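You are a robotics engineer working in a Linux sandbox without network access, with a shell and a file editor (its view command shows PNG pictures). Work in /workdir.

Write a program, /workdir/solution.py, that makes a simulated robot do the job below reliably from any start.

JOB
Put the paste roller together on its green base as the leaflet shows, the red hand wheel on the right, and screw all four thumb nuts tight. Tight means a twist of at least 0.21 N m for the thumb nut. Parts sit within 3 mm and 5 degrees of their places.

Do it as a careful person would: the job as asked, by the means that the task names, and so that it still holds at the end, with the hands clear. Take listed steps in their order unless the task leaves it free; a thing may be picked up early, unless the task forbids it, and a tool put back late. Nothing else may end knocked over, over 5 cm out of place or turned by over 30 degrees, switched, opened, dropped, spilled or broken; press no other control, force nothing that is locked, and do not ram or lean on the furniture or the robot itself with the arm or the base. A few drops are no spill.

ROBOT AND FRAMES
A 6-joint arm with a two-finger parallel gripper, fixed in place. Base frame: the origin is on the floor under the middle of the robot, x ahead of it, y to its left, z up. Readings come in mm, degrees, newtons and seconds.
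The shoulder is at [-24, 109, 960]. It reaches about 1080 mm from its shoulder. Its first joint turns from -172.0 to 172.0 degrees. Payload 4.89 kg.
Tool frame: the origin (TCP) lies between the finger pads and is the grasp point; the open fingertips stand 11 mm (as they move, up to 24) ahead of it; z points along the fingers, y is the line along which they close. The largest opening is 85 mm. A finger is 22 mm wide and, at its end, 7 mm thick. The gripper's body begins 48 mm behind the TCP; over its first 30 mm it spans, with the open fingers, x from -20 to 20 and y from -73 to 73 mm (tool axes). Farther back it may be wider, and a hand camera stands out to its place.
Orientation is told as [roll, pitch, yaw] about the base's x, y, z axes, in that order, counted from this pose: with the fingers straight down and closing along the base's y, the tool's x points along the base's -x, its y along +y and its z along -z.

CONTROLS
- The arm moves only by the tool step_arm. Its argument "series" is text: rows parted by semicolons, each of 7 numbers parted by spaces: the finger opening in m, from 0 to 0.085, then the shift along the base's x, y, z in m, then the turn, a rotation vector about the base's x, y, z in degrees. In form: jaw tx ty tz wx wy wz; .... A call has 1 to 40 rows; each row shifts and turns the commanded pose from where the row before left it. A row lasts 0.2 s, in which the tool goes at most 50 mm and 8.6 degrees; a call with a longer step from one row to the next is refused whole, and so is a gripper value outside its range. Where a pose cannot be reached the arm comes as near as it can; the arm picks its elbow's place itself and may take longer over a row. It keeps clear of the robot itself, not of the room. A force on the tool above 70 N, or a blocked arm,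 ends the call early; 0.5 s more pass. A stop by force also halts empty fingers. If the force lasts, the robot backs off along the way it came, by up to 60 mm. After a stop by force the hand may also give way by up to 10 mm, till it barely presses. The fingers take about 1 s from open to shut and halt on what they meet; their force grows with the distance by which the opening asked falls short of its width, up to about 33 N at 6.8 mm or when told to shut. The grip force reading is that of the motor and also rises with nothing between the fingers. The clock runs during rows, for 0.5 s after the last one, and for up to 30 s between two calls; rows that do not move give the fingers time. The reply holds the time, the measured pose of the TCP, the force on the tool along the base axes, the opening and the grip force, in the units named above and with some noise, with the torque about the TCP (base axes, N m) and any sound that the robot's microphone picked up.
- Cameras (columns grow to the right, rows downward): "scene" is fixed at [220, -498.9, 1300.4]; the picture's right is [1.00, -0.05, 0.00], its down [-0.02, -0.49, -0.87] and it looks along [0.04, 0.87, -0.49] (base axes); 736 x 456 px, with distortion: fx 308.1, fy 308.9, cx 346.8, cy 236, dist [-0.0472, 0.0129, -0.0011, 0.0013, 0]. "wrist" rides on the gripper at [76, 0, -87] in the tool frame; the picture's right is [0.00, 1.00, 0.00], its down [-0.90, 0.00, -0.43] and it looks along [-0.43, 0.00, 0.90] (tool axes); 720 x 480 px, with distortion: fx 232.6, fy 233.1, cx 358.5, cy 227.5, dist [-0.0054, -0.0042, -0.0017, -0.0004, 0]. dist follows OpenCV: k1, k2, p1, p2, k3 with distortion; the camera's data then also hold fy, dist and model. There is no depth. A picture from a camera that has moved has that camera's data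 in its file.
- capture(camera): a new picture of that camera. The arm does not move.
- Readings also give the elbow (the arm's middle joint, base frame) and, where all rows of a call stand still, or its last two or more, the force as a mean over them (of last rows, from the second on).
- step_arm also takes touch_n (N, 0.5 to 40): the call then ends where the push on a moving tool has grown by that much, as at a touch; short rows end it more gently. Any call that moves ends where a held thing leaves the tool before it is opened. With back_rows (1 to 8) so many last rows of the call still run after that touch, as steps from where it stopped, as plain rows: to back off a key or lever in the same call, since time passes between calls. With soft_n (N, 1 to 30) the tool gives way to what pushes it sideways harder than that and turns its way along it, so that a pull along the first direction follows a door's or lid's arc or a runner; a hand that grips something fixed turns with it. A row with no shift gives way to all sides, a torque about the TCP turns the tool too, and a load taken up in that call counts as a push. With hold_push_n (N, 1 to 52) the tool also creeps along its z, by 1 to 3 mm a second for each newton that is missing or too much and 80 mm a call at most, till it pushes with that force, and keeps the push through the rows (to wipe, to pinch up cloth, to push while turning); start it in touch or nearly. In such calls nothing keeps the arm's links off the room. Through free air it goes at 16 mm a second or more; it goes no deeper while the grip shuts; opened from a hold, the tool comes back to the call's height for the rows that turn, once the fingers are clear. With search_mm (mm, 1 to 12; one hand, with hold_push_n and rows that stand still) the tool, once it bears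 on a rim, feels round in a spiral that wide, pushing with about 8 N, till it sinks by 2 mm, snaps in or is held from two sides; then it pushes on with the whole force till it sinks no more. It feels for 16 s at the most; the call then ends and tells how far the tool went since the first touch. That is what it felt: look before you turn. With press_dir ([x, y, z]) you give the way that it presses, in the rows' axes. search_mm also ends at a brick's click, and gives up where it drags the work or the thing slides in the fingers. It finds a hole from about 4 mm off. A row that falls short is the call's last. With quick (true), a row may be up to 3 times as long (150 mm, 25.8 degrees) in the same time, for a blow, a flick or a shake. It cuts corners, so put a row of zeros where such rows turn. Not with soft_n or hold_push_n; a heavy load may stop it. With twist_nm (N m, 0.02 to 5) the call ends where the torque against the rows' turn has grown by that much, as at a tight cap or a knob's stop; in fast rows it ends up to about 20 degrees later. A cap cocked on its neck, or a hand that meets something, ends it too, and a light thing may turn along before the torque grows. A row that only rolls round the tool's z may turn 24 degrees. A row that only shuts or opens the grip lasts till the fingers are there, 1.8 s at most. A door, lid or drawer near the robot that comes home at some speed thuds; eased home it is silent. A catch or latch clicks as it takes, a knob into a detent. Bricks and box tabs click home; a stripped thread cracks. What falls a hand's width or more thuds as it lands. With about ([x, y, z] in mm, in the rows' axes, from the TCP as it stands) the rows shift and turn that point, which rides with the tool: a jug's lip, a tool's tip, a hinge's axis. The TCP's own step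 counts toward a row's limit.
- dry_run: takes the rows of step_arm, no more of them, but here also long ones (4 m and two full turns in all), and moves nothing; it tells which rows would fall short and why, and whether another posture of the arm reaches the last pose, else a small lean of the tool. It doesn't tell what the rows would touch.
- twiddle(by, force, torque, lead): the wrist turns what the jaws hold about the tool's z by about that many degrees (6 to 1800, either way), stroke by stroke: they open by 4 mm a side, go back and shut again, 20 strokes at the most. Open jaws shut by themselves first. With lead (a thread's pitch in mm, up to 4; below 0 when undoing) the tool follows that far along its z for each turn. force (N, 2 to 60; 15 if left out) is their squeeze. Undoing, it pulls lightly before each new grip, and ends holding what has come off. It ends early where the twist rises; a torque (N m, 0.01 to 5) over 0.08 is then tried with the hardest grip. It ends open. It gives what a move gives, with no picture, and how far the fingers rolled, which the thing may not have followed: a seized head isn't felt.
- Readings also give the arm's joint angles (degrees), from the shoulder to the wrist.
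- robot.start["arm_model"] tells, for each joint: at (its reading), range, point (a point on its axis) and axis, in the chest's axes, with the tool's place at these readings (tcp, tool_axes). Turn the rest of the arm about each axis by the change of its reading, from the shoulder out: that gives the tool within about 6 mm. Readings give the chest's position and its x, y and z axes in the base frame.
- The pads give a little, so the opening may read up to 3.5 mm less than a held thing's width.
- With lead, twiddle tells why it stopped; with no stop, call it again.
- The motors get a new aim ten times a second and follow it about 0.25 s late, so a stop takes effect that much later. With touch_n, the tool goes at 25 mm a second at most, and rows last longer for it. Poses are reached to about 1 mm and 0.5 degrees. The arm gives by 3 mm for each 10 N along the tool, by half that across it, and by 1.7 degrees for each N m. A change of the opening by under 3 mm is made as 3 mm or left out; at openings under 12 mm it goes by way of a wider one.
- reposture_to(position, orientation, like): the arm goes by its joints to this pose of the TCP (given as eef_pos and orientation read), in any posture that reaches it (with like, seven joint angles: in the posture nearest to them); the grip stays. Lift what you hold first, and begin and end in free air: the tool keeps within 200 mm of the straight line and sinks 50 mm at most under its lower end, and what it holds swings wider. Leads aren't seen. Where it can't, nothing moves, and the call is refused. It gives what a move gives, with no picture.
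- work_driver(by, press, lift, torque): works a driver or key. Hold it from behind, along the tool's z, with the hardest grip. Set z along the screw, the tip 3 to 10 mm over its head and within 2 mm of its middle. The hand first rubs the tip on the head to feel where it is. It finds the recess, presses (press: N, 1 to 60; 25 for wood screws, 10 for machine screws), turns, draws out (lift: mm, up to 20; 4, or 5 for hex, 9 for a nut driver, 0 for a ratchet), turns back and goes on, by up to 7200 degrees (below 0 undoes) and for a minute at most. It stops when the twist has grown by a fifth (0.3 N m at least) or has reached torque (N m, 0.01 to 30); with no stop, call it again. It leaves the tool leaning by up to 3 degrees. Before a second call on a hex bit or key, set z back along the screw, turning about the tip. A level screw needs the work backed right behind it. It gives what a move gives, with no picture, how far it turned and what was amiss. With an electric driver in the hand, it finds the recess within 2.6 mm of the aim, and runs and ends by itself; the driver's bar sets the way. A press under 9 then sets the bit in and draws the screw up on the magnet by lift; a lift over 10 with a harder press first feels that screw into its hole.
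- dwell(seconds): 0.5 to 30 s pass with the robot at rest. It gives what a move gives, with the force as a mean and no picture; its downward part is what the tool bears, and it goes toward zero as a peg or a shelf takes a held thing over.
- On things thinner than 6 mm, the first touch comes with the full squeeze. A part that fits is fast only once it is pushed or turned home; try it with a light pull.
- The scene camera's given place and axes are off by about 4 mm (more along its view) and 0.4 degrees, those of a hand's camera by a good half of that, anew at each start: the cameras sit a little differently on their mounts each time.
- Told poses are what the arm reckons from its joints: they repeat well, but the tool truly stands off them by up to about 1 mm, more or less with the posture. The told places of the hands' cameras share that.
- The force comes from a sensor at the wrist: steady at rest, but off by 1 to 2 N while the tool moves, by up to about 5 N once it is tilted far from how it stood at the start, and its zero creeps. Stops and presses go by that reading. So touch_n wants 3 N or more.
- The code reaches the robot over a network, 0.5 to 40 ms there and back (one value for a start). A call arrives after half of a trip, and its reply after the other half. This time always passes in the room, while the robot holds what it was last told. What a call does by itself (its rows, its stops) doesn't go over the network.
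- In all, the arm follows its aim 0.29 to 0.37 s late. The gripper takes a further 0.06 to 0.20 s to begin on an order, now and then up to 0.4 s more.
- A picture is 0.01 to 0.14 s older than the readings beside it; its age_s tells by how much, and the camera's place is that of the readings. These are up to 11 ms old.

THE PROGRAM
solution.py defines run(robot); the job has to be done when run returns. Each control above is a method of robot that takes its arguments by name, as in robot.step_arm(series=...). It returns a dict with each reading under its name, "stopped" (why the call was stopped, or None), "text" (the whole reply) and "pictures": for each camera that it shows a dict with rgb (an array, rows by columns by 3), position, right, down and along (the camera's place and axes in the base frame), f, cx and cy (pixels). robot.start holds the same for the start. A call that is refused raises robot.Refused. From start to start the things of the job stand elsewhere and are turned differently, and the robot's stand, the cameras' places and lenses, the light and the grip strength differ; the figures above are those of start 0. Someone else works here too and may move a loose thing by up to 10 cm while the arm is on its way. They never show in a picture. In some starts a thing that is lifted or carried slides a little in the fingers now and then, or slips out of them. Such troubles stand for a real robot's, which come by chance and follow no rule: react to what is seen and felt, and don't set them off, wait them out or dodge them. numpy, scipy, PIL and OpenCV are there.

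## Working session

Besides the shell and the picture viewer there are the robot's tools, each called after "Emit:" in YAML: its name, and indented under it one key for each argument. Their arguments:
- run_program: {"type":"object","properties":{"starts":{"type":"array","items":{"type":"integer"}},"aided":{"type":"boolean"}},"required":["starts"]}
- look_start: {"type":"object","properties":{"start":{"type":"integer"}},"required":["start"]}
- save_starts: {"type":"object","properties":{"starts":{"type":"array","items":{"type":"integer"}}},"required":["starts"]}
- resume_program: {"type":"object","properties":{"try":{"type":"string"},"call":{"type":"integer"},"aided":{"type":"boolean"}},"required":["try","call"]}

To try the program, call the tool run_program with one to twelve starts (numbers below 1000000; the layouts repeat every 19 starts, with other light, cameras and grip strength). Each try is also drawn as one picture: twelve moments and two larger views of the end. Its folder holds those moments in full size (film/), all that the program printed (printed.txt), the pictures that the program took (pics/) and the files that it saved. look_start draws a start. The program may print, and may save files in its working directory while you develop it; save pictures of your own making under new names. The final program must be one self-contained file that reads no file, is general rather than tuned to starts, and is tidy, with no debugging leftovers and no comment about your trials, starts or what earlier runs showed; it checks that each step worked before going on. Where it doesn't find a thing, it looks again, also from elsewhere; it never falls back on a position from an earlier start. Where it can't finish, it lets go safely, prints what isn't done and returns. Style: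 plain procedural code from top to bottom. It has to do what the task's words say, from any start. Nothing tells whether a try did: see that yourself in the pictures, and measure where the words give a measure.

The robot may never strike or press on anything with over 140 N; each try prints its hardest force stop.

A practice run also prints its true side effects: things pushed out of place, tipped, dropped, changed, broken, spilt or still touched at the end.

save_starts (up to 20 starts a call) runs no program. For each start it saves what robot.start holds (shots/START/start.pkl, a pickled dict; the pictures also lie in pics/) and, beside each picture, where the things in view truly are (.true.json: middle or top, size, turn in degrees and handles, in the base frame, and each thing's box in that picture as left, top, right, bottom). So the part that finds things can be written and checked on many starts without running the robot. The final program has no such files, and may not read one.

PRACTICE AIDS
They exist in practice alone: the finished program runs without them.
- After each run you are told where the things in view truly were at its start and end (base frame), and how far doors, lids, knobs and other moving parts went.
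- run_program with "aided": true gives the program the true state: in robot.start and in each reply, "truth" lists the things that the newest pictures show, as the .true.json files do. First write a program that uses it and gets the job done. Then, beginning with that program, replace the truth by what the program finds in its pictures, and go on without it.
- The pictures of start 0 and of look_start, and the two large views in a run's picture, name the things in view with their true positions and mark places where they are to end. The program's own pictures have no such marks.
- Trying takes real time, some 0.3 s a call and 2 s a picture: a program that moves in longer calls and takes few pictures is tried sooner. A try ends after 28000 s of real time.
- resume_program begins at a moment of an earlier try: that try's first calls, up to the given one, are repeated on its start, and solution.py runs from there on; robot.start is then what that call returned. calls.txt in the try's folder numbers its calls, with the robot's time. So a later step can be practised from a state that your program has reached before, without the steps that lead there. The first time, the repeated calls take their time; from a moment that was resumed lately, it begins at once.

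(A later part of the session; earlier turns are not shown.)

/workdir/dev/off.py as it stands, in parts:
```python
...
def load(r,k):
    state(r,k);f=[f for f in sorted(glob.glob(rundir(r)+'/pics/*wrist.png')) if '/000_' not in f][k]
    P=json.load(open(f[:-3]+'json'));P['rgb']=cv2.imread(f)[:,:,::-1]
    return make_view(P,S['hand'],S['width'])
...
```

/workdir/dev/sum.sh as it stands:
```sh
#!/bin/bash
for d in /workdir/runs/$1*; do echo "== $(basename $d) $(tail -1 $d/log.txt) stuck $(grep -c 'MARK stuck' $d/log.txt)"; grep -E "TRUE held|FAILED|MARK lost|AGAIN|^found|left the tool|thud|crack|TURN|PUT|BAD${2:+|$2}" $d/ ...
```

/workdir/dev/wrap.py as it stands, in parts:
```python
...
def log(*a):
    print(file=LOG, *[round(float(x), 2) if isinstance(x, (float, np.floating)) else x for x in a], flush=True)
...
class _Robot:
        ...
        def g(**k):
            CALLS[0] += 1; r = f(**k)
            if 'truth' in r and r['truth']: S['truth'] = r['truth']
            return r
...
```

Emit:
run_program:
  starts: [46,47,48,49,50,51,52,53,54,55,56,57]

```text
start 46: the program ran to its end; ended at 1510 s after 730 calls; force stops 0; side effects: none; picture: runs/022_start46/film.png
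truly, at the start (base frame, mm): paste roller base middle [878.0, 117.0, 804.0], turned -96.0 degrees; side cheek middle [899.0, -53.0, 781.0], turned -91.0 degrees; bearing block middle [644.0, 287.0, 753.0], turned 85.0 degrees; bridge middle [748.0, -84.0, 746.0], turned -78.0 degrees; side cheek middle [989.0, -152.0, 781.0], turned -45.0 degrees; bearing block middle [664.0, -8.0, 753.0], turned -105.0 degrees; bridge middle [833.0, -133.0, 746.0], turned -90.0 degrees; paste trough middle [727.0, 188.0, 754.0], turned -94.0 degrees; feed plate middle [778.0, -241.0, 753.0], turned -161.0 degrees; paste drum middle [859.0, 439.0, 772.0], turned -4.0 degrees; rubber roller middle [845.0, 364.0, 772.0], turned -4.0 degrees; scraper middle [841.0, 310.0, 762.0], turned -4.0 degrees; thumb nut middle [676.0, 346.0, 747.0], turned -170.0 degrees; thumb nut middle [650.0, 181.0, 747.0], turned 11.0 degrees; thumb nut middle [711.0, -26.0, 747.0], turned 95.0 degrees; thumb nut middle [643.0, 95.0, 747.0], turned -154.0 degrees
truly, at the end (base frame, mm): paste roller base middle [878.0, 117.0, 804.0], turned -96.0 degrees; side cheek middle [900.0, 210.0, 797.0], turned -96.0 degrees; bearing block middle [900.0, 210.0, 810.0], turned 84.0 degrees; bridge middle [881.0, 21.0, 844.0], turned -96.0 degrees; side cheek middle [881.0, 21.0, 797.0], turned -96.0 degrees; bearing block middle [881.0, 21.0, 810.0], turned -96.0 degrees; bridge middle [901.0, 210.0, 844.0], turned -96.0 degrees; paste trough middle [891.0, 115.0, 770.0], turned -96.0 degrees; feed plate middle [840.0, 120.0, 798.0], turned -96.0 degrees; paste drum middle [890.0, 107.0, 792.0], turned -96.0 degrees; rubber roller middle [891.0, 116.0, 829.0], turned 84.0 degrees; scraper middle [917.0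, 113.0, 797.0], turned 84.0 degrees; thumb nut middle [938.0, 206.0, 857.0], turned -170.0 degrees; thumb nut middle [843.0, 25.0, 857.0], turned 6.0 degrees; thumb nut middle [862.0, 214.0, 857.0], turned 69.0 degrees; thumb nut middle [918.0, 17.0, 857.0], turned 81.0 degrees
The paste roller is together and its four nuts are tight.

start 47: the program ran to its end; ended at 982 s after 495 calls; force stops 0; side effects: none; picture: runs/022_start47/film.png
truly, at the start (base frame, mm): paste roller base middle [830.0, 54.0, 804.0], turned -87.0 degrees; side cheek middle [887.0, -169.0, 781.0], turned -153.0 degrees; bearing block middle [646.0, -75.0, 753.0], turned -145.0 degrees; bridge middle [644.0, -215.0, 746.0], turned 3.0 degrees; side cheek middle [561.0, -156.0, 781.0], turned -1.0 degrees; bearing block middle [566.0, 270.0, 753.0], turned 76.0 degrees; bridge middle [789.0, -164.0, 746.0], turned -24.0 degrees; paste trough middle [675.0, 94.0, 754.0], turned -95.0 degrees; feed plate middle [795.0, -281.0, 753.0], turned 2.0 degrees; paste drum middle [789.0, 356.0, 772.0], turned 9.0 degrees; rubber roller middle [792.0, 280.0, 772.0], turned 9.0 degrees; scraper middle [801.0, 227.0, 762.0], turned 9.0 degrees; thumb nut middle [647.0, 236.0, 747.0], turned -85.0 degrees; thumb nut middle [576.0, 152.0, 747.0], turned -39.0 degrees; thumb nut middle [699.0, -14.0, 747.0], turned 167.0 degrees; thumb nut middle [557.0, 41.0, 747.0], turned 19.0 degrees
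truly, at the end (base frame, mm): paste roller base middle [830.0, 54.0, 804.0], turned -87.0 degrees; side cheek middle [837.0, 150.0, 797.0], turned -88.0 degrees; bearing block middle [846.0, -41.0, 810.0], turned -87.0 degrees; bridge middle [846.0, -40.0, 844.0], turned 93.0 degrees; side cheek middle [846.0, -40.0, 797.0], turned -87.0 degrees; bearing block middle [837.0, 150.0, 810.0], turned 92.0 degrees; bridge middle [838.0, 149.0, 844.0], turned -88.0 degrees; paste trough middle [842.0, 55.0, 770.0], turned 92.0 degrees; feed plate middle [791.0, 52.0, 798.0], turned -87.0 degrees; paste drum middle [842.0, 47.0, 792.0], turned -88.0 degrees; rubber roller middle [841.0, 55.0, 829.0], turned -87.0 degrees; scraper middle [868.0, 56.0, 797.0], turned -87.0 degrees; thumb nut middle [876.0, 151.0, 857.0], turned -130.0 degrees; thumb nut middle [884.0, -38.0, 857.0], turned -95.0 degrees; thumb nut middle [808.0, -42.0, 857.0], turned 115.0 degrees; thumb nut middle [800.0, 148.0, 857.0], turned -23.0 degrees
The paste roller is together and its four nuts are tight.

start 48: the program ran to its end; ended at 1104 s after 556 calls; force stops 0; side effects: none; picture: runs/022_start48/film.png
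truly, at the start (base frame, mm): paste roller base middle [786.0, 65.0, 804.0], turned -88.0 degrees; side cheek middle [858.0, -282.0, 781.0], turned 95.0 degrees; bearing block middle [837.0, -177.0, 753.0], turned -17.0 degrees; bridge middle [724.0, -109.0, 746.0], turned -92.0 degrees; side cheek middle [619.0, -18.0, 781.0], turned -84.0 degrees; bearing block middle [866.0, -115.0, 753.0], turned -78.0 degrees; bridge middle [663.0, -212.0, 746.0], turned -83.0 degrees; paste trough middle [645.0, 107.0, 754.0], turned -80.0 degrees; feed plate middle [637.0, -302.0, 753.0], turned 13.0 degrees; paste drum middle [775.0, 361.0, 772.0], turned -8.0 degrees; rubber roller middle [755.0, 287.0, 772.0], turned -8.0 degrees; scraper middle [576.0, 294.0, 752.0], turned 77.0 degrees; thumb nut middle [544.0, 125.0, 747.0], turned 25.0 degrees; thumb nut middle [564.0, 54.0, 747.0], turned -31.0 degrees; thumb nut middle [613.0, -161.0, 747.0], turned -165.0 degrees; thumb nut middle [530.0, -4.0, 747.0], turned 102.0 degrees
truly, at the end (base frame, mm): paste roller base middle [786.0, 65.0, 804.0], turned -88.0 degrees; side cheek middle [802.0, -30.0, 797.0], turned 92.0 degrees; bearing block middle [802.0, -30.0, 810.0], turned -87.0 degrees; bridge middle [795.0, 161.0, 844.0], turned -88.0 degrees; side cheek middle [795.0, 160.0, 797.0], turned -88.0 degrees; bearing block middle [795.0, 161.0, 810.0], turned -88.0 degrees; bridge middle [802.0, -30.0, 844.0], turned -88.0 degrees; paste trough middle [798.0, 65.0, 770.0], turned -88.0 degrees; feed plate middle [748.0, 64.0, 798.0], turned -88.0 degrees; paste drum middle [799.0, 57.0, 792.0], turned -88.0 degrees; rubber roller middle [799.0, 65.0, 829.0], turned -88.0 degrees; scraper middle [825.0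, 67.0, 797.0], turned -88.0 degrees; thumb nut middle [833.0, 162.0, 857.0], turned -13.0 degrees; thumb nut middle [764.0, -31.0, 857.0], turned -56.0 degrees; thumb nut middle [757.0, 159.0, 857.0], turned 162.0 degrees; thumb nut middle [840.0, -28.0, 857.0], turned 47.0 degrees
The paste roller is together and its four nuts are tight.

start 49: the program ran to its end; ended at 1319 s after 600 calls; force stops 0; side effects: none; picture: runs/022_start49/film.png
truly, at the start (base frame, mm): paste roller base middle [933.0, 47.0, 804.0], turned -85.0 degrees; side cheek middle [955.0, -134.0, 781.0], turned -73.0 degrees; bearing block middle [832.0, -219.0, 753.0], turned -8.0 degrees; bridge middle [747.0, -68.0, 746.0], turned -84.0 degrees; side cheek middle [921.0, -207.0, 781.0], turned -100.0 degrees; bearing block middle [701.0, 56.0, 753.0], turned -46.0 degrees; bridge middle [786.0, -132.0, 746.0], turned -113.0 degrees; paste trough middle [771.0, 72.0, 754.0], turned -95.0 degrees; feed plate middle [972.0, -339.0, 753.0], turned -4.0 degrees; paste drum middle [906.0, 353.0, 772.0], turned -10.0 degrees; rubber roller middle [884.0, 279.0, 772.0], turned -10.0 degrees; scraper middle [874.0, 227.0, 762.0], turned -10.0 degrees; thumb nut middle [703.0, 200.0, 747.0], turned 93.0 degrees; thumb nut middle [698.0, 137.0, 747.0], turned 169.0 degrees; thumb nut middle [687.0, 0.0, 747.0], turned -17.0 degrees; thumb nut middle [695.0, -177.0, 747.0], turned 9.0 degrees
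truly, at the end (base frame, mm): paste roller base middle [933.0, 47.0, 804.0], turned -85.0 degrees; side cheek middle [953.0, -47.0, 797.0], turned -85.0 degrees; bearing block middle [953.0, -47.0, 810.0], turned -86.0 degrees; bridge middle [953.0, -46.0, 844.0], turned -85.0 degrees; side cheek middle [937.0, 143.0, 797.0], turned -85.0 degrees; bearing block middle [937.0, 143.0, 810.0], turned -85.0 degrees; bridge middle [937.0, 142.0, 844.0], turned -86.0 degrees; paste trough middle [946.0, 48.0, 770.0], turned 95.0 degrees; feed plate middle [894.0, 45.0, 798.0], turned -85.0 degrees; paste drum middle [946.0, 40.0, 792.0], turned -85.0 degrees; rubber roller middle [945.0, 48.0, 829.0], turned -85.0 degrees; scraper middle [971.0, 50.0, 797.0], turned -85.0 degrees; thumb nut middle [975.0, 146.0, 857.0], turned 51.0 degrees; thumb nut middle [915.0, -50.0, 857.0], turned 129.0 degrees; thumb nut middle [899.0, 139.0, 857.0], turned -53.0 degrees; thumb nut middle [991.0, -44.0, 857.0], turned -14.0 degrees
The paste roller is together and its four nuts are tight.

start 50: the program ran to its end; ended at 1006 s after 503 calls; force stops 0; side effects: none; picture: runs/022_start50/film.png
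truly, at the start (base frame, mm): paste roller base middle [764.0, 242.0, 804.0], turned -95.0 degrees; side cheek middle [806.0, 45.0, 781.0], turned -101.0 degrees; bearing block middle [644.0, 39.0, 753.0], turned -11.0 degrees; bridge middle [707.0, -4.0, 746.0], turned 17.0 degrees; side cheek middle [846.0, -79.0, 781.0], turned 32.0 degrees; bearing block middle [635.0, 177.0, 753.0], turned 150.0 degrees; bridge middle [581.0, 29.0, 746.0], turned 6.0 degrees; paste trough middle [626.0, 296.0, 754.0], turned -95.0 degrees; feed plate middle [651.0, -134.0, 753.0], turned -161.0 degrees; paste drum middle [656.0, 575.0, 772.0], turned 3.0 degrees; rubber roller middle [652.0, 499.0, 772.0], turned 3.0 degrees; scraper middle [654.0, 445.0, 762.0], turned 3.0 degrees; thumb nut middle [550.0, 391.0, 747.0], turned -26.0 degrees; thumb nut middle [540.0, 266.0, 747.0], turned -89.0 degrees; thumb nut middle [556.0, 218.0, 747.0], turned -87.0 degrees; thumb nut middle [596.0, 113.0, 747.0], turned 93.0 degrees
truly, at the end (base frame, mm): paste roller base middle [764.0, 242.0, 804.0], turned -95.0 degrees; side cheek middle [784.0, 336.0, 797.0], turned -95.0 degrees; bridge middle [784.0, 336.0, 844.0], turned 85.0 degrees; side cheek middle [770.0, 146.0, 797.0], turned 86.0 degrees; bearing block middle [784.0, 335.0, 810.0], turned 85.0 degrees; bridge middle [768.0, 147.0, 844.0], turned 86.0 degrees; paste trough middle [776.0, 240.0, 770.0], turned -95.0 degrees; feed plate middle [726.0, 245.0, 798.0], turned -94.0 degrees; paste drum middle [777.0, 232.0, 792.0], turned -94.0 degrees; rubber roller middle [777.0, 241.0, 829.0], turned 86.0 degrees; scraper middle [803.0, 240.0, 797.0], turned 85.0 degrees; thumb nut middle [822.0, 332.0, 857.0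], turned -27.0 degrees; thumb nut middle [807.0, 143.0, 857.0], turned -105.0 degrees; thumb nut middle [731.0, 149.0, 857.0], turned -59.0 degrees; thumb nut middle [746.0, 339.0, 857.0], turned 84.0 degrees; leaflet middle [980.0, 297.0, 873.0], turned -88.0 degrees
The paste roller is together and its four nuts are tight.

start 51: the program ran to its end; ended at 1009 s after 507 calls; force stops 0; side effects: none; picture: runs/022_start51/film.png
truly, at the start (base frame, mm): paste roller base middle [828.0, 100.0, 804.0], turned -92.0 degrees; side cheek middle [841.0, -69.0, 781.0], turned -82.0 degrees; bearing block middle [589.0, 17.0, 753.0], turned -160.0 degrees; bridge middle [635.0, -109.0, 746.0], turned 107.0 degrees; side cheek middle [771.0, -135.0, 781.0], turned 65.0 degrees; bearing block middle [661.0, 11.0, 753.0], turned 94.0 degrees; bridge middle [712.0, -233.0, 746.0], turned -142.0 degrees; paste trough middle [691.0, 169.0, 754.0], turned -97.0 degrees; feed plate middle [937.0, -235.0, 753.0], turned -9.0 degrees; paste drum middle [773.0, 424.0, 772.0], turned 3.0 degrees; rubber roller middle [769.0, 348.0, 772.0], turned 3.0 degrees; scraper middle [772.0, 294.0, 762.0], turned 3.0 degrees; thumb nut middle [602.0, 338.0, 747.0], turned 118.0 degrees; thumb nut middle [602.0, 252.0, 747.0], turned -29.0 degrees; thumb nut middle [605.0, 140.0, 747.0], turned -137.0 degrees; thumb nut middle [593.0, -42.0, 747.0], turned 39.0 degrees
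truly, at the end (base frame, mm): paste roller base middle [828.0, 101.0, 804.0], turned -92.0 degrees; side cheek middle [843.0, 195.0, 797.0], turned -92.0 degrees; bridge middle [843.0, 195.0, 844.0], turned 88.0 degrees; side cheek middle [837.0, 5.0, 797.0], turned 88.0 degrees; bearing block middle [843.0, 195.0, 810.0], turned 89.0 degrees; bridge middle [836.0, 4.0, 844.0], turned -92.0 degrees; paste trough middle [841.0, 100.0, 770.0], turned -92.0 degrees; feed plate middle [790.0, 102.0, 798.0], turned -92.0 degrees; paste drum middle [840.0, 92.0, 792.0], turned -92.0 degrees; rubber roller middle [841.0, 100.0, 829.0], turned 88.0 degrees; scraper middle [866.0, 99.0, 797.0], turned 88.0 degrees; thumb nut middle [799.0, 6.0, 857.0], turned 126.0 degrees; thumb nut middle [806.0, 196.0, 857.0], turned -25.0 degrees; thumb nut middle [882.0, 194.0, 857.0], turned -94.0 degrees; thumb nut middle [875.0, 4.0, 857.0], turned 46.0 degrees; leaflet middle [1038.0, 93.0, 873.0], turned -92.0 degrees
The paste roller is together and its four nuts are tight.

start 52: the program ran to its end; ended at 966 s after 472 calls; force stops 0; side effects: none; picture: runs/022_start52/film.png
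truly, at the start (base frame, mm): paste roller base middle [862.0, 159.0, 804.0], turned -94.0 degrees; side cheek middle [905.0, -47.0, 781.0], turned -91.0 degrees; bearing block middle [687.0, -129.0, 753.0], turned -55.0 degrees; bridge middle [772.0, -30.0, 746.0], turned 108.0 degrees; side cheek middle [1011.0, -156.0, 781.0], turned 166.0 degrees; bearing block middle [637.0, -40.0, 753.0], turned -120.0 degrees; bridge middle [898.0, -106.0, 746.0], turned -108.0 degrees; paste trough middle [725.0, 212.0, 754.0], turned -90.0 degrees; feed plate middle [803.0, -215.0, 753.0], turned -11.0 degrees; paste drum middle [857.0, 452.0, 772.0], turned -1.0 degrees; rubber roller middle [847.0, 376.0, 772.0], turned -1.0 degrees; scraper middle [847.0, 322.0, 762.0], turned -1.0 degrees; thumb nut middle [655.0, 311.0, 747.0], turned -108.0 degrees; thumb nut middle [647.0, 160.0, 747.0], turned 28.0 degrees; thumb nut middle [718.0, 98.0, 747.0], turned -145.0 degrees; thumb nut middle [798.0, -117.0, 747.0], turned -16.0 degrees
truly, at the end (base frame, mm): paste roller base middle [861.0, 159.0, 804.0], turned -94.0 degrees; side cheek middle [879.0, 254.0, 797.0], turned -94.0 degrees; bridge middle [867.0, 64.0, 844.0], turned 86.0 degrees; side cheek middle [867.0, 64.0, 797.0], turned 86.0 degrees; bearing block middle [880.0, 254.0, 810.0], turned -94.0 degrees; bridge middle [880.0, 253.0, 844.0], turned -94.0 degrees; paste trough middle [874.0, 159.0, 770.0], turned 86.0 degrees; feed plate middle [822.0, 162.0, 798.0], turned -94.0 degrees; paste drum middle [873.0, 151.0, 792.0], turned -94.0 degrees; rubber roller middle [874.0, 159.0, 829.0], turned 86.0 degrees; scraper middle [899.0, 158.0, 797.0], turned 86.0 degrees; thumb nut middle [830.0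, 66.0, 857.0], turned -139.0 degrees; thumb nut middle [905.0, 61.0, 857.0], turned 7.0 degrees; thumb nut middle [918.0, 251.0, 857.0], turned -170.0 degrees; thumb nut middle [842.0, 256.0, 857.0], turned -30.0 degrees; leaflet middle [1094.0, 131.0, 873.0], turned -91.0 degrees
The paste roller is together and its four nuts are tight.

start 53: the program ran to its end; ended at 1002 s after 501 calls; force stops 0; side effects: none; picture: runs/022_start53/film.png
truly, at the start (base frame, mm): paste roller base middle [767.0, 40.0, 804.0], turned -90.0 degrees; side cheek middle [741.0, -189.0, 781.0], turned -90.0 degrees; bearing block middle [636.0, -18.0, 753.0], turned -117.0 degrees; bridge middle [676.0, -138.0, 746.0], turned -93.0 degrees; side cheek middle [652.0, -371.0, 781.0], turned 102.0 degrees; bearing block middle [654.0, -85.0, 753.0], turned 50.0 degrees; bridge middle [558.0, -264.0, 746.0], turned -70.0 degrees; paste trough middle [629.0, 100.0, 754.0], turned -90.0 degrees; feed plate middle [756.0, -282.0, 753.0], turned 6.0 degrees; paste drum middle [715.0, 330.0, 772.0], turned 3.0 degrees; rubber roller middle [711.0, 253.0, 772.0], turned 3.0 degrees; scraper middle [713.0, 200.0, 762.0], turned 3.0 degrees; thumb nut middle [559.0, 193.0, 747.0], turned 24.0 degrees; thumb nut middle [532.0, 60.0, 747.0], turned -30.0 degrees; thumb nut middle [574.0, -59.0, 747.0], turned 83.0 degrees; thumb nut middle [544.0, -4.0, 747.0], turned 43.0 degrees
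truly, at the end (base frame, mm): paste roller base middle [767.0, 40.0, 804.0], turned -90.0 degrees; side cheek middle [780.0, 135.0, 797.0], turned -90.0 degrees; bearing block middle [780.0, 135.0, 810.0], turned -90.0 degrees; bridge middle [780.0, 134.0, 844.0], turned -90.0 degrees; side cheek middle [780.0, -55.0, 797.0], turned 90.0 degrees; bearing block middle [780.0, -55.0, 810.0], turned 90.0 degrees; bridge middle [781.0, -55.0, 844.0], turned -90.0 degrees; paste trough middle [780.0, 40.0, 770.0], turned -90.0 degrees; feed plate middle [729.0, 40.0, 798.0], turned -90.0 degrees; paste drum middle [780.0, 32.0, 792.0], turned -90.0 degrees; rubber roller middle [781.0, 40.0, 829.0], turned -90.0 degrees; scraper middle [807.0, 39.0, 797.0], turned -90.0 degrees; thumb nut middle [818.0, -55.0, 857.0], turned -16.0 degrees; thumb nut middle [818.0, 135.0, 857.0], turned -59.0 degrees; thumb nut middle [742.0, 135.0, 857.0], turned 49.0 degrees; thumb nut middle [742.0, -55.0, 857.0], turned 14.0 degrees
The paste roller is together and its four nuts are tight.

start 54: the program ran to its end; ended at 1014 s after 486 calls; force stops 0; side effects: none; picture: runs/022_start54/film.png
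truly, at the start (base frame, mm): paste roller base middle [856.0, 206.0, 804.0], turned -88.0 degrees; side cheek middle [976.0, -90.0, 781.0], turned 170.0 degrees; bearing block middle [648.0, 430.0, 753.0], turned 119.0 degrees; bridge middle [873.0, -90.0, 746.0], turned 85.0 degrees; side cheek middle [918.0, -1.0, 781.0], turned 84.0 degrees; bearing block middle [813.0, 19.0, 753.0], turned 102.0 degrees; bridge middle [689.0, -98.0, 746.0], turned 135.0 degrees; paste trough middle [715.0, 274.0, 754.0], turned -92.0 degrees; feed plate middle [793.0, -194.0, 753.0], turned -1.0 degrees; paste drum middle [804.0, 519.0, 772.0], turned -2.0 degrees; rubber roller middle [793.0, 443.0, 772.0], turned -2.0 degrees; scraper middle [792.0, 390.0, 762.0], turned -2.0 degrees; thumb nut middle [643.0, 338.0, 747.0], turned 23.0 degrees; thumb nut middle [644.0, 273.0, 747.0], turned -125.0 degrees; thumb nut middle [643.0, 207.0, 747.0], turned 163.0 degrees; thumb nut middle [669.0, 102.0, 747.0], turned 63.0 degrees
truly, at the end (base frame, mm): paste roller base middle [855.0, 206.0, 804.0], turned -88.0 degrees; side cheek middle [871.0, 112.0, 797.0], turned 92.0 degrees; bearing block middle [870.0, 112.0, 810.0], turned 92.0 degrees; bridge middle [865.0, 302.0, 844.0], turned 92.0 degrees; side cheek middle [864.0, 301.0, 797.0], turned 92.0 degrees; bearing block middle [864.0, 302.0, 810.0], turned 92.0 degrees; bridge middle [871.0, 112.0, 844.0], turned 92.0 degrees; paste trough middle [868.0, 206.0, 770.0], turned 92.0 degrees; feed plate middle [816.0, 205.0, 798.0], turned -88.0 degrees; paste drum middle [868.0, 199.0, 792.0], turned -88.0 degrees; rubber roller middle [868.0, 207.0, 829.0], turned -88.0 degrees; scraper middle [894.0, 208.0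, 797.0], turned -88.0 degrees; thumb nut middle [903.0, 302.0, 857.0], turned -10.0 degrees; thumb nut middle [827.0, 300.0, 857.0], turned -168.0 degrees; thumb nut middle [833.0, 110.0, 857.0], turned 118.0 degrees; thumb nut middle [909.0, 113.0, 857.0], turned 12.0 degrees
The paste roller is together and its four nuts are tight.

start 55: the program ran to its end; ended at 1246 s after 539 calls; force stops 0; side effects: none; picture: runs/022_start55/film.png
truly, at the start (base frame, mm): paste roller base middle [907.0, 169.0, 804.0], turned -89.0 degrees; side cheek middle [915.0, -41.0, 781.0], turned 85.0 degrees; bearing block middle [686.0, -36.0, 753.0], turned 98.0 degrees; bridge middle [858.0, 6.0, 746.0], turned -88.0 degrees; side cheek middle [957.0, -99.0, 781.0], turned -86.0 degrees; bearing block middle [700.0, -95.0, 753.0], turned -113.0 degrees; bridge middle [790.0, -84.0, 746.0], turned -121.0 degrees; paste trough middle [771.0, 213.0, 754.0], turned -85.0 degrees; feed plate middle [857.0, -237.0, 753.0], turned 19.0 degrees; paste drum middle [869.0, 459.0, 772.0], turned 0.0 degrees; rubber roller middle [861.0, 383.0, 772.0], turned 0.0 degrees; scraper middle [861.0, 329.0, 762.0], turned 0.0 degrees; thumb nut middle [702.0, 333.0, 747.0], turned 176.0 degrees; thumb nut middle [703.0, 193.0, 747.0], turned 77.0 degrees; thumb nut middle [758.0, 52.0, 747.0], turned 68.0 degrees; thumb nut middle [692.0, 51.0, 747.0], turned 104.0 degrees
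truly, at the end (base frame, mm): paste roller base middle [907.0, 169.0, 804.0], turned -89.0 degrees; side cheek middle [921.0, 74.0, 797.0], turned 91.0 degrees; bearing block middle [921.0, 74.0, 810.0], turned 91.0 degrees; bridge middle [921.0, 75.0, 844.0], turned -90.0 degrees; side cheek middle [918.0, 264.0, 797.0], turned -89.0 degrees; bearing block middle [918.0, 264.0, 810.0], turned -89.0 degrees; bridge middle [918.0, 264.0, 844.0], turned -89.0 degrees; paste trough middle [920.0, 169.0, 770.0], turned -89.0 degrees; feed plate middle [868.0, 168.0, 798.0], turned -89.0 degrees; paste drum middle [919.0, 161.0, 792.0], turned -89.0 degrees; rubber roller middle [919.0, 169.0, 829.0], turned -89.0 degrees; scraper middle [945.0, 169.0, 797.0], turned 91.0 degrees; thumb nut middle [883.0, 73.0, 857.0], turned 120.0 degrees; thumb nut middle [880.0, 263.0, 857.0], turned 49.0 degrees; thumb nut middle [956.0, 265.0, 857.0], turned 8.0 degrees; thumb nut middle [959.0, 75.0, 857.0], turned 45.0 degrees
The paste roller is together and its four nuts are tight.

start 56: the program ran to its end; ended at 1022 s after 505 calls; force stops 0; side effects: none; picture: runs/022_start56/film.png
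truly, at the start (base frame, mm): paste roller base middle [822.0, 101.0, 804.0], turned -93.0 degrees; side cheek middle [819.0, -127.0, 781.0], turned -44.0 degrees; bearing block middle [699.0, -46.0, 753.0], turned -96.0 degrees; bridge middle [629.0, -114.0, 746.0], turned -96.0 degrees; side cheek middle [951.0, -217.0, 781.0], turned -164.0 degrees; bearing block middle [687.0, 4.0, 753.0], turned -54.0 degrees; bridge middle [695.0, -158.0, 746.0], turned -90.0 degrees; paste trough middle [693.0, 147.0, 754.0], turned -90.0 degrees; feed plate middle [715.0, -246.0, 753.0], turned 16.0 degrees; paste drum middle [777.0, 411.0, 772.0], turned -6.0 degrees; rubber roller middle [761.0, 337.0, 772.0], turned -6.0 degrees; scraper middle [755.0, 283.0, 762.0], turned -6.0 degrees; thumb nut middle [615.0, 277.0, 747.0], turned 29.0 degrees; thumb nut middle [590.0, 108.0, 747.0], turned 28.0 degrees; thumb nut middle [619.0, 36.0, 747.0], turned 64.0 degrees; thumb nut middle [598.0, -58.0, 747.0], turned 102.0 degrees
truly, at the end (base frame, mm): paste roller base middle [822.0, 100.0, 804.0], turned -93.0 degrees; side cheek middle [840.0, 194.0, 797.0], turned -93.0 degrees; bearing block middle [830.0, 5.0, 810.0], turned -93.0 degrees; bridge middle [840.0, 194.0, 844.0], turned -93.0 degrees; side cheek middle [830.0, 5.0, 797.0], turned -93.0 degrees; bearing block middle [840.0, 194.0, 810.0], turned -93.0 degrees; bridge middle [829.0, 4.0, 844.0], turned -93.0 degrees; paste trough middle [834.0, 100.0, 770.0], turned 87.0 degrees; feed plate middle [784.0, 102.0, 798.0], turned -93.0 degrees; paste drum middle [834.0, 91.0, 792.0], turned -93.0 degrees; rubber roller middle [835.0, 100.0, 829.0], turned 87.0 degrees; scraper middle [861.0, 98.0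, 797.0], turned 87.0 degrees; thumb nut middle [791.0, 7.0, 857.0], turned 17.0 degrees; thumb nut middle [877.0, 192.0, 857.0], turned 18.0 degrees; thumb nut middle [802.0, 197.0, 857.0], turned 48.0 degrees; thumb nut middle [867.0, 3.0, 857.0], turned 77.0 degrees
The paste roller is together and its four nuts are tight.

start 57: the program ran to its end; ended at 996 s after 498 calls; force stops 0; side effects: none; picture: runs/022_start57/film.png
truly, at the start (base frame, mm): paste roller base middle [788.0, 159.0, 804.0], turned -93.0 degrees; side cheek middle [760.0, -13.0, 781.0], turned -83.0 degrees; bearing block middle [671.0, 119.0, 753.0], turned -89.0 degrees; bridge middle [658.0, -208.0, 746.0], turned 52.0 degrees; side cheek middle [738.0, -90.0, 781.0], turned -75.0 degrees; bearing block middle [640.0, 35.0, 753.0], turned 165.0 degrees; bridge middle [571.0, -62.0, 746.0], turned -108.0 degrees; paste trough middle [631.0, 228.0, 754.0], turned 101.0 degrees; feed plate middle [832.0, -218.0, 753.0], turned 173.0 degrees; paste drum middle [736.0, 470.0, 772.0], turned -8.0 degrees; rubber roller middle [717.0, 396.0, 772.0], turned -8.0 degrees; scraper middle [710.0, 343.0, 762.0], turned -8.0 degrees; thumb nut middle [518.0, 326.0, 747.0], turned -81.0 degrees; thumb nut middle [537.0, 189.0, 747.0], turned 14.0 degrees; thumb nut middle [617.0, 99.0, 747.0], turned -128.0 degrees; thumb nut middle [580.0, 35.0, 747.0], turned 49.0 degrees
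truly, at the end (base frame, mm): paste roller base middle [787.0, 159.0, 804.0], turned -93.0 degrees; side cheek middle [806.0, 253.0, 797.0], turned -93.0 degrees; bearing block middle [806.0, 253.0, 810.0], turned -93.0 degrees; bridge middle [795.0, 63.0, 844.0], turned 87.0 degrees; side cheek middle [795.0, 63.0, 797.0], turned -93.0 degrees; bearing block middle [795.0, 63.0, 810.0], turned 86.0 degrees; bridge middle [806.0, 254.0, 844.0], turned -93.0 degrees; paste trough middle [800.0, 158.0, 770.0], turned -93.0 degrees; feed plate middle [749.0, 162.0, 798.0], turned -93.0 degrees; paste drum middle [800.0, 150.0, 792.0], turned -93.0 degrees; rubber roller middle [800.0, 158.0, 829.0], turned 87.0 degrees; scraper middle [827.0, 157.0, 797.0], turned 87.0 degrees; thumb nut middle [833.0, 61.0, 857.0], turned -99.0 degrees; thumb nut middle [843.0, 251.0, 857.0], turned 9.0 degrees; thumb nut middle [767.0, 255.0, 857.0], turned -132.0 degrees; thumb nut middle [757.0, 65.0, 857.0], turned 50.0 degrees
The paste roller is together and its four nuts are tight.
```

```bash
cd /workdir; cp -r src src_old3; dev/sum.sh 022 | grep -v 'paste roller is' | cut -c1-150; for s in 50 51 52; do grep 'seated? block' runs/022_start$s/log.txt; done; cat runs/022*/log.txt | grep '^twist' | awk '{print NF, $0}' | sort -n | sed -n '1p;10p;20p;30p;40p;$p'; cat runs/022*/log.txt | grep -c '^twist'
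```

```text
== 022_start46 real 2041.34 cpu 189.25 stuck 1
  .89 207.6 [817.8, 262.8, 844.4] [0.3, -0.1, 19.1] w 0.0 20.0 stopped in row 5: the held thing left the tool
AGAIN scraper
found scraper [831.42 288.28 764.74] [-172.03    8.46    1.11] 0.79
  .150 335.9 [766.5, 5.9, 824.8] [-0.1, 0.2, -10.6] w 21.3 0.0 stopped in row 6: the held thing left the tool
AGAIN block
BAD moved nut 0.37 [709.77 -25.84 740.44] [707.3  -30.37 740.77]
found block [730.07  -5.24 753.29] [-114.09    0.      0.  ] 0.67
  .481 1026.0 [648.7, 88.2, 807.0] [0.1, 0.0, 8.2] w 17.6 0.1 stopped in row 1: the held thing left the tool
AGAIN nut
found nut [659.05  53.13 748.18] [  2.39  -0.   180.  ] 0.73
TURN nut 14.0 [-11.83   0.   -10.59] [  0.  45. 180.] 27.01 39.01
PUT nut
AGAIN nut
found nut [700.07  99.41 753.77] [-29.3  -17.92  89.78] 0.41
TURN nut 22.11 [ 0.   19.99  7.65] [  0.  -0. -90.] 15.3 27.3
PUT nut
AGAIN nut
found nut [694.06 103.72 753.47] [-29.85 -13.97  90.76] 0.46
TURN nut 22.11 [ 0.   19.99  7.65] [  0.  -0. -90.] 15.3 27.3
PUT nut
AGAIN nut
found nut [696.39 102.83 753.75] [-30.7  -15.81  91.36] 0.51
TURN nut 22.11 [ 0.   19.99  7.65] [  0.  -0. -90.] 15.3 27.3
PUT nut
AGAIN nut
  .568 1183.5 [691.7, 105.1, 814.9] [1.3, -15.6, -26.6] w 5.7 0.0 stopped in row 1: the held thing left the tool
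found not nut [675.6  109.74 754.  ] [155.09  -4.25  89.39] 0.34
found nut [677.07 112.44 753.95] [-26.89   3.46  90.7 ] 0.54
TURN nut 11.48 [ 0.   18.28 22.63] [90. 60.  0.] 28.4 40.4
BAD grip
AGAIN nut
found nut [677.37 112.67 753.63] [-27.11   3.46  90.7 ] 0.48
TURN nut 14.47 [ 0.   18.28 22.63] [90. 60.  0.] 28.4 40.4
BAD grip
AGAIN nut
found nut [677.46 112.41 753.93] [-28.07   0.    90.  ] 0.51
TURN nut 10.47 [ 0.   12.31 25.81] [90. 45.  0.] 28.4 40.4
TURN drag nut [45.  0.] [677.46 112.41 791.77   0.     0.     0.     0.  ]
AGAIN nut
found nut [687.13 107.84 754.04] [-20.2   13.32  90.18] 0.48
TURN nut 12.27 [ 0.   18.28 22.63] [90. 60.  0.] 28.4 40.4
PUT nut
AGAIN nut
found nut [699.67  99.75 748.07] [114.65  -0.     0.  ] 0.77
slid? cheek [ 0.33  0.05 -6.73] [-0.   -0.24 -0.06] 0.37 0.89
slid? bridge [-0.02  0.09 -2.29] [ 0.   -0.   -0.01] 0.63 0.95
slid? nut [-0.57 -0.    1.18] [ 0.    2.6  -0.01] 0.78 0.89
slid? nut [ 1.35  0.04 -1.75] [ 0.   -1.22  0.01] 0.62 0.81
== 022_start47 real 1485.02 cpu 57.07 stuck 0
== 022_start48 real 1653.53 cpu 93.17 stuck 2
  .59 145.7 [858.0, -281.5, 857.3] [-0.1, 0.1, 5.1] w 13.3 0.0 stopped in row 2: the held thing left the tool
AGAIN cheek
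found cheek [ 858.07 -281.4   781.06] [5.18 0.   0.  ] 0.66
  .375 762.0 [661.1, -87.7, 805.2] [-0.2, 0.1, -14.4] w 17.6 0.1 stopped in row 8: the held thing left the tool
AGAIN nut
found nut [621.54 -63.2  747.53] [124.88  -0.     0.  ] 0.7
AGAIN nut
found nut [658.48  15.14 747.25] [124.17  -0.     0.  ] 0.77
slid? cheek [ 0.09 -0.1  -3.71] [ 0.01 -0.15  0.  ] 0.34 0.83
slid? scraper [-0.06 -0.05 -0.52] [-0.   -5.22 -0.13] 0.86 0.96
slid? roller [-0.02 -0.01 -2.39] [-0.    0.02  0.05] 0.54 0.67
== 022_start49 real 1938.95 cpu 92.33 stuck 2
  .29 94.5 [945.3, 48.2, 805.2] [-0.4, 0.0, -85.3] w 48.8 0.1 stopped in row 35: the held thing left the tool
AGAIN trough
found trough [935.51  47.27 774.19] [94.35  0.31  5.99] 0.79
BAD grip
AGAIN nut
found nut [ 706.   -231.85  748.2 ] [69.96  0.    0.  ] 0.77
slid? trough [ 0.32  0.06 -0.04] [ 0.   -0.18 -0.02] 0.62 0.75
slid? feed plate [-1.48 -0.04 -4.93] [-0.02 -0.81 -0.05] 0.18 0.89
slid? drum [ 0.7   0.04 -1.85] [ 0.    2.44 -0.07] 0.56 0.99
== 022_start50 real 1492.07 cpu 77.98 stuck 3
  .50 132.2 [784.5, 334.2, 940.5] [-0.1, 0.1, -4.5] w 12.4 0.2 stopped in row 4: the held thing left the tool
AGAIN cheek
found cheek [784.51 335.68 796.54] [-4.64  0.    0.  ] 0.81
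== 022_start51 real 1515.9 cpu 65.44 stuck 1
  .190 397.5 [723.7, 244.8, 814.4] [0.0, 0.3, 15.6] w 17.6 0.1 stopped in row 10: the held thing left the tool
AGAIN nut
found nut [689.6  232.75 748.24] [94.75 -0.    0.  ] 0.79
slid? feed plate [-0.06 -0.   -3.35] [-0.    0.05  0.05] 0.34 0.95
slid? drum [0.83 0.03 0.08] [-0.   0.8  0.1] 0.9 1.02
slid? bridge [ 0.41  0.07 -2.58] [-0.   -0.69 -0.03] 0.54 0.89
== 022_start52 real 1433.13 cpu 60.2 stuck 2
slid? trough [ 0.47  0.28 -0.6 ] [-0.01  0.92  0.18] 0.53 0.7
slid? bridge [ 0.43 -0.   -4.62] [-0.   -1.07 -0.1 ] 0.38 0.99
== 022_start53 real 1489.18 cpu 68.89 stuck 0
BAD grip
AGAIN bridge
found bridge [629.35 -99.25 746.36] [-176.67    0.      0.  ] 0.88
slid? scraper [-1.49 -0.06  0.42] [ 0.   -4.89  0.06] 0.82 1.0
== 022_start54 real 1512.92 cpu 68.36 stuck 2
AGAIN bridge
found bridge [ 920.34 -135.74  745.86] [176.12   0.     0.  ] 0.83
== 022_start55 real 1805.05 cpu 60.61 stuck 2
== 022_start56 real 1556.05 cpu 89.21 stuck 2
AGAIN feed plate
found feed plate [ 644.77 -294.28  752.88] [17.13  0.   -0.  ] 0.91
== 022_start57 real 1502.35 cpu 56.05 stuck 2
slid? block [-0.55 -0.07  0.59] [-0.01  1.71  0.02] 0.67 0.79
seated? block [-0.28  0.44  0.98] [-0.23  0.42 -0.15] 1.0
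seated? block [-0.11 -0.58  0.8 ] [-0.3  -0.22  0.78] 0.85
seated? block [-0.08  0.43  1.05] [-0.35 -0.02 -0.35] 0.92
seated? block [-0.23  0.39  0.65] [-0.46  0.33  0.65] 0.86
seated? block [-0.07  0.68  1.05] [-0.27  0.44 -0.12] 0.92
seated? block [-0.94  0.44  1.22] [0.03 0.37 0.66] 0.99
6 twist [0.   0.   0.34 0.47 0.38]
9 twist [0.   0.   0.13 0.24 0.23 0.24 0.37 0.43]
10 twist [0.   0.   0.23 0.26 0.29 0.32 0.37 0.4 ]
16 twist [0.   0.   0.32 0.33 0.32 0.33 0.33 0.33 0.3  0.27 0.27 0.21 0.2  0.16 0.09]
17 twist [ 0.    0.    0.24  0.17  0.13  0.15  0.06  0.08  0.02 -0.08 -0.01  0.25  0.22  0.31  0.31]
18 twist [ 0.    0.    0.21  0.19  0.15  0.12  0.1   0.08  0.05 -0.09  0.01  0.21  0.3   0.3   0.3 ]
52
```

View /workdir/runs/022_start50/film.png

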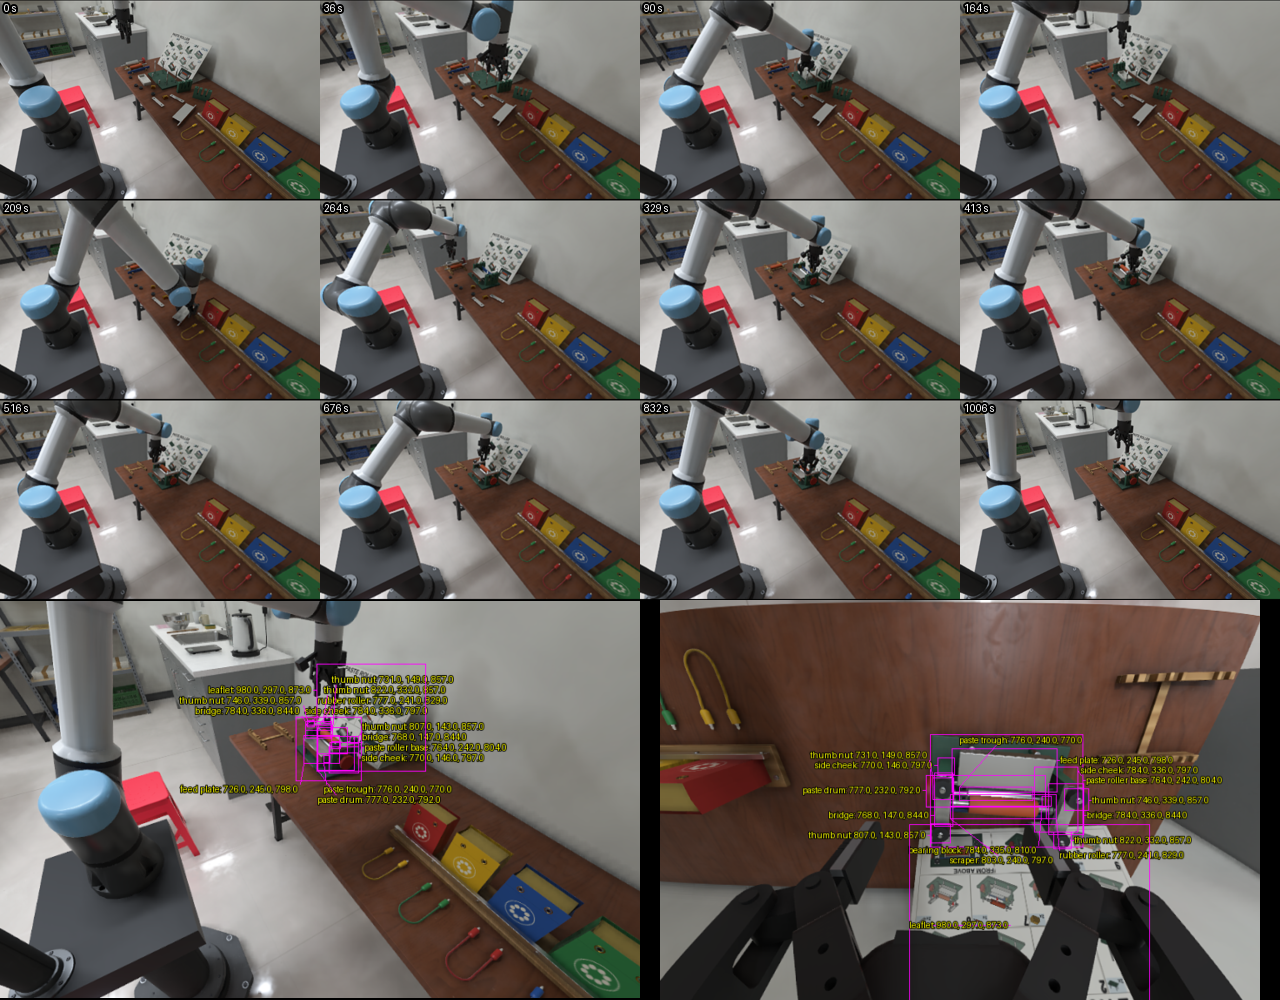

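```bash
cd /workdir && cat > dev/t21.py <<'E'
"""net twist of each tightening: readings minus the reading after letting go"""
import glob,re,sys,numpy as np,pickle
np.set_printoptions(precision=2,suppress=True,linewidth=200)
for d in sorted(glob.glob('/workdir/runs/%s*'%sys.argv[1])):
    L=open(d+'/log.txt').read().split('\n');out=[]
    B=pickle.loads(pickle.load(open(d+'/rec.pkl','rb'))[-1])['base']['pose']
    studs=[(B@[95*a,38*b,117,1])[:3] for a in(-1,1) for b in(-1,1)]
    def tw(l):
        p,o,F,T=[np.array(eval('['+x+']')) for x in re.findall(r'\[([^\]]*)\]',l)[:4]]
        s=min(studs,key=lambda s:np.linalg.norm(s-p));return T[2]+np.cross((p-s)/1000,F)[2],np.hypot(*F[:2]),float(l.split(' w ')[1].split()[1])
    for i,l in enumerate(L):
        if l.startswith('twist'):
            v=np.array(l[7:-1].split(),float)[2:];z=tw(L[i+1])[0];g=tw(L[i-1])
            last=next(x for x in L[i+1:] if x.startswith(('twist','screwed'))).startswith('screwed')
            out.append('%s%d:%.2f z%.2f F%.0f'%('' if last else 'x',len(v),np.sort(v)[-2],z,g[1]))
    print(d[-2:],'grip',g[2],' | '.join(out))
E
python dev/t21.py 022; grep -h '^twist' runs/022*/log.txt | awk 'NF>13' | cut -c1-110 | sed 's/  */ /g'
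```

```text
46 grip 21.0 x13:0.26 z0.01 F1 | 13:0.36 z0.02 F1 | 5:0.43 z0.01 F2 | 6:0.37 z0.01 F1 | 5:0.43 z0.04 F1
47 grip 25.7 x13:0.28 z-0.01 F1 | 5:0.41 z-0.01 F2 | 6:0.37 z-0.01 F2 | x13:0.26 z-0.00 F1 | 5:0.38 z-0.00 F0 | 4:0.36 z-0.01 F2
48 grip 25.8 x13:0.26 z-0.02 F3 | 6:0.36 z-0.02 F1 | 13:0.29 z-0.04 F1 | 13:0.29 z0.01 F1 | 13:0.33 z0.01 F1
49 grip 23.2 13:0.31 z-0.00 F1 | 7:0.36 z0.04 F0 | 13:0.30 z-0.00 F1 | 6:0.41 z0.03 F1
50 grip 30.2 13:0.30 z0.01 F1 | 13:0.29 z0.01 F0 | 13:0.32 z0.04 F1 | 8:0.42 z0.02 F1
51 grip 24.5 13:0.31 z-0.00 F1 | 6:0.37 z-0.01 F1 | 13:0.32 z0.01 F1 | 13:0.34 z0.00 F0
52 grip 31.1 4:0.37 z-0.01 F1 | 4:0.38 z-0.02 F1 | 9:0.44 z-0.02 F1 | 7:0.40 z-0.01 F1
53 grip 27.6 6:0.38 z0.01 F1 | 13:0.28 z0.01 F1 | 13:0.33 z0.02 F0 | 13:0.35 z0.00 F1
54 grip 33.8 5:0.38 z0.01 F1 | 13:0.31 z0.01 F2 | 7:0.41 z0.01 F0 | 3:0.38 z0.01 F1
55 grip 29.6 6:0.38 z-0.01 F0 | 8:0.44 z-0.01 F1 | 13:0.33 z-0.01 F1 | 7:0.39 z-0.00 F1
56 grip 29.1 13:0.36 z-0.01 F0 | 13:0.29 z-0.01 F0 | 13:0.30 z-0.01 F1 | 7:0.39 z-0.02 F1
57 grip 22.4 13:0.35 z0.00 F1 | 13:0.33 z-0.00 F0 | 13:0.35 z0.01 F0 | 13:0.35 z0.02 F1
twist [ 0. 0. 0.26 0.22 0.15 0.25 0.17 0.08 0.09 0.07 0.03 -0.05 0.09 0.28 0.26]
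twist [0. 0. 0.33 0.37 0.36 0.29 0.3 0.33 0.34 0.24 0.28 0.21 0.16 0.2 0.19]
twist [ 0. 0. 0.23 0.21 0.2 0.23 0.1 0.13 0.12 0.08 -0.01 -0.08 0.05 0.28 0.37]
twist [ 0. 0. 0.26 0.23 0.26 0.19 0.18 0.09 0.12 0.06 0.04 -0.05 -0.04 0.24 0.34]
twist [ 0. 0. 0.19 0.26 0.18 0.19 0.12 0.12 0.11 0.04 -0.02 -0.13 -0.03 0.21 0.27]
twist [ 0. 0. 0.21 0.17 0.1 0.1 0.12 0.02 0.03 -0.04 -0.06 0.16 0.24 0.34 0.29]
twist [ 0. 0. 0.2 0.18 0.16 0.09 0.09 0.05 0.06 0.03 -0.09 0.18 0.23 0.35 0.29]
twist [0. 0. 0.23 0.21 0.29 0.29 0.31 0.41 0.29 0.33 0.33 0.27 0.25 0.26 0.2 ]
twist [ 0. 0. 0.24 0.17 0.13 0.15 0.06 0.08 0.02 -0.08 -0.01 0.25 0.22 0.31 0.31]
twist [ 0. 0. 0.21 0.19 0.15 0.12 0.1 0.08 0.05 -0.09 0.01 0.21 0.3 0.3 0.3 ]
twist [ 0. 0. 0.16 0.08 0.03 0.03 -0.04 -0.09 0.13 0.13 0.17 0.23 0.22 0.3 0.36]
twist [ 0. 0. 0.21 0.15 0.14 0.14 0.1 0.05 0.01 -0.11 -0.09 0.22 0.29 0.22 0.44]
twist [ 0. 0. 0.3 0.37 0.32 0.31 0.27 0.32 0.19 0.14 0.2 0.13 0.06 0.05 -0.01]
twist [0. 0. 0.27 0.31 0.31 0.27 0.27 0.27 0.19 0.22 0.21 0.16 0.14 0.11 0.09]
twist [ 0. 0. 0.2 0.16 0.16 0.14 0.1 0.09 0.06 -0.08 -0.03 0.16 0.23 0.32 0.32]
twist [0. 0. 0.21 0.3 0.33 0.32 0.31 0.32 0.47 0.34 0.33 0.32 0.25 0.25 0.25]
twist [ 0. 0. 0.26 0.26 0.29 0.26 0.22 0.17 0.12 0.1 0.09 -0. -0.1 0.26 0.28]
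twist [0. 0. 0.32 0.33 0.32 0.33 0.33 0.33 0.3 0.27 0.27 0.21 0.2 0.16 0.09]
twist [ 0. 0. 0.27 0.22 0.22 0.2 0.21 0.16 0.1 0.07 0.07 -0.09 0. 0.35 0.37]
twist [ 0. 0. 0.31 0.31 0.29 0.24 0.23 0.24 0.16 0.09 0.09 0.05 -0.11 0.06 0.24]
twist [ 0. 0. 0.27 0.3 0.3 0.35 0.33 0.27 0.21 0.19 0.09 0.17 0.07 0.04 -0.17]
twist [0. 0. 0.31 0.33 0.36 0.42 0.34 0.29 0.3 0.27 0.23 0.19 0.19 0.13 0.1 ]
twist [ 0. 0. 0.18 0.15 0.09 0.12 0.05 -0.03 -0.05 -0.11 -0.03 0.16 0.25 0.29 0.32]
twist [0. 0. 0.26 0.29 0.3 0.29 0.28 0.32 0.2 0.21 0.2 0.07 0.08 0.01 0.01]
twist [0. 0. 0.23 0.32 0.31 0.37 0.3 0.17 0.3 0.35 0.27 0.26 0.19 0.13 0.2 ]
twist [0. 0. 0.19 0.25 0.29 0.33 0.33 0.33 0.29 0.34 0.31 0.31 0.22 0.23 0.2 ]
twist [0. 0. 0.27 0.29 0.32 0.35 0.31 0.26 0.29 0.39 0.26 0.31 0.24 0.25 0.16]
twist [0. 0. 0.27 0.33 0.35 0.36 0.31 0.3 0.31 0.27 0.26 0.22 0.21 0.23 0.18]
```

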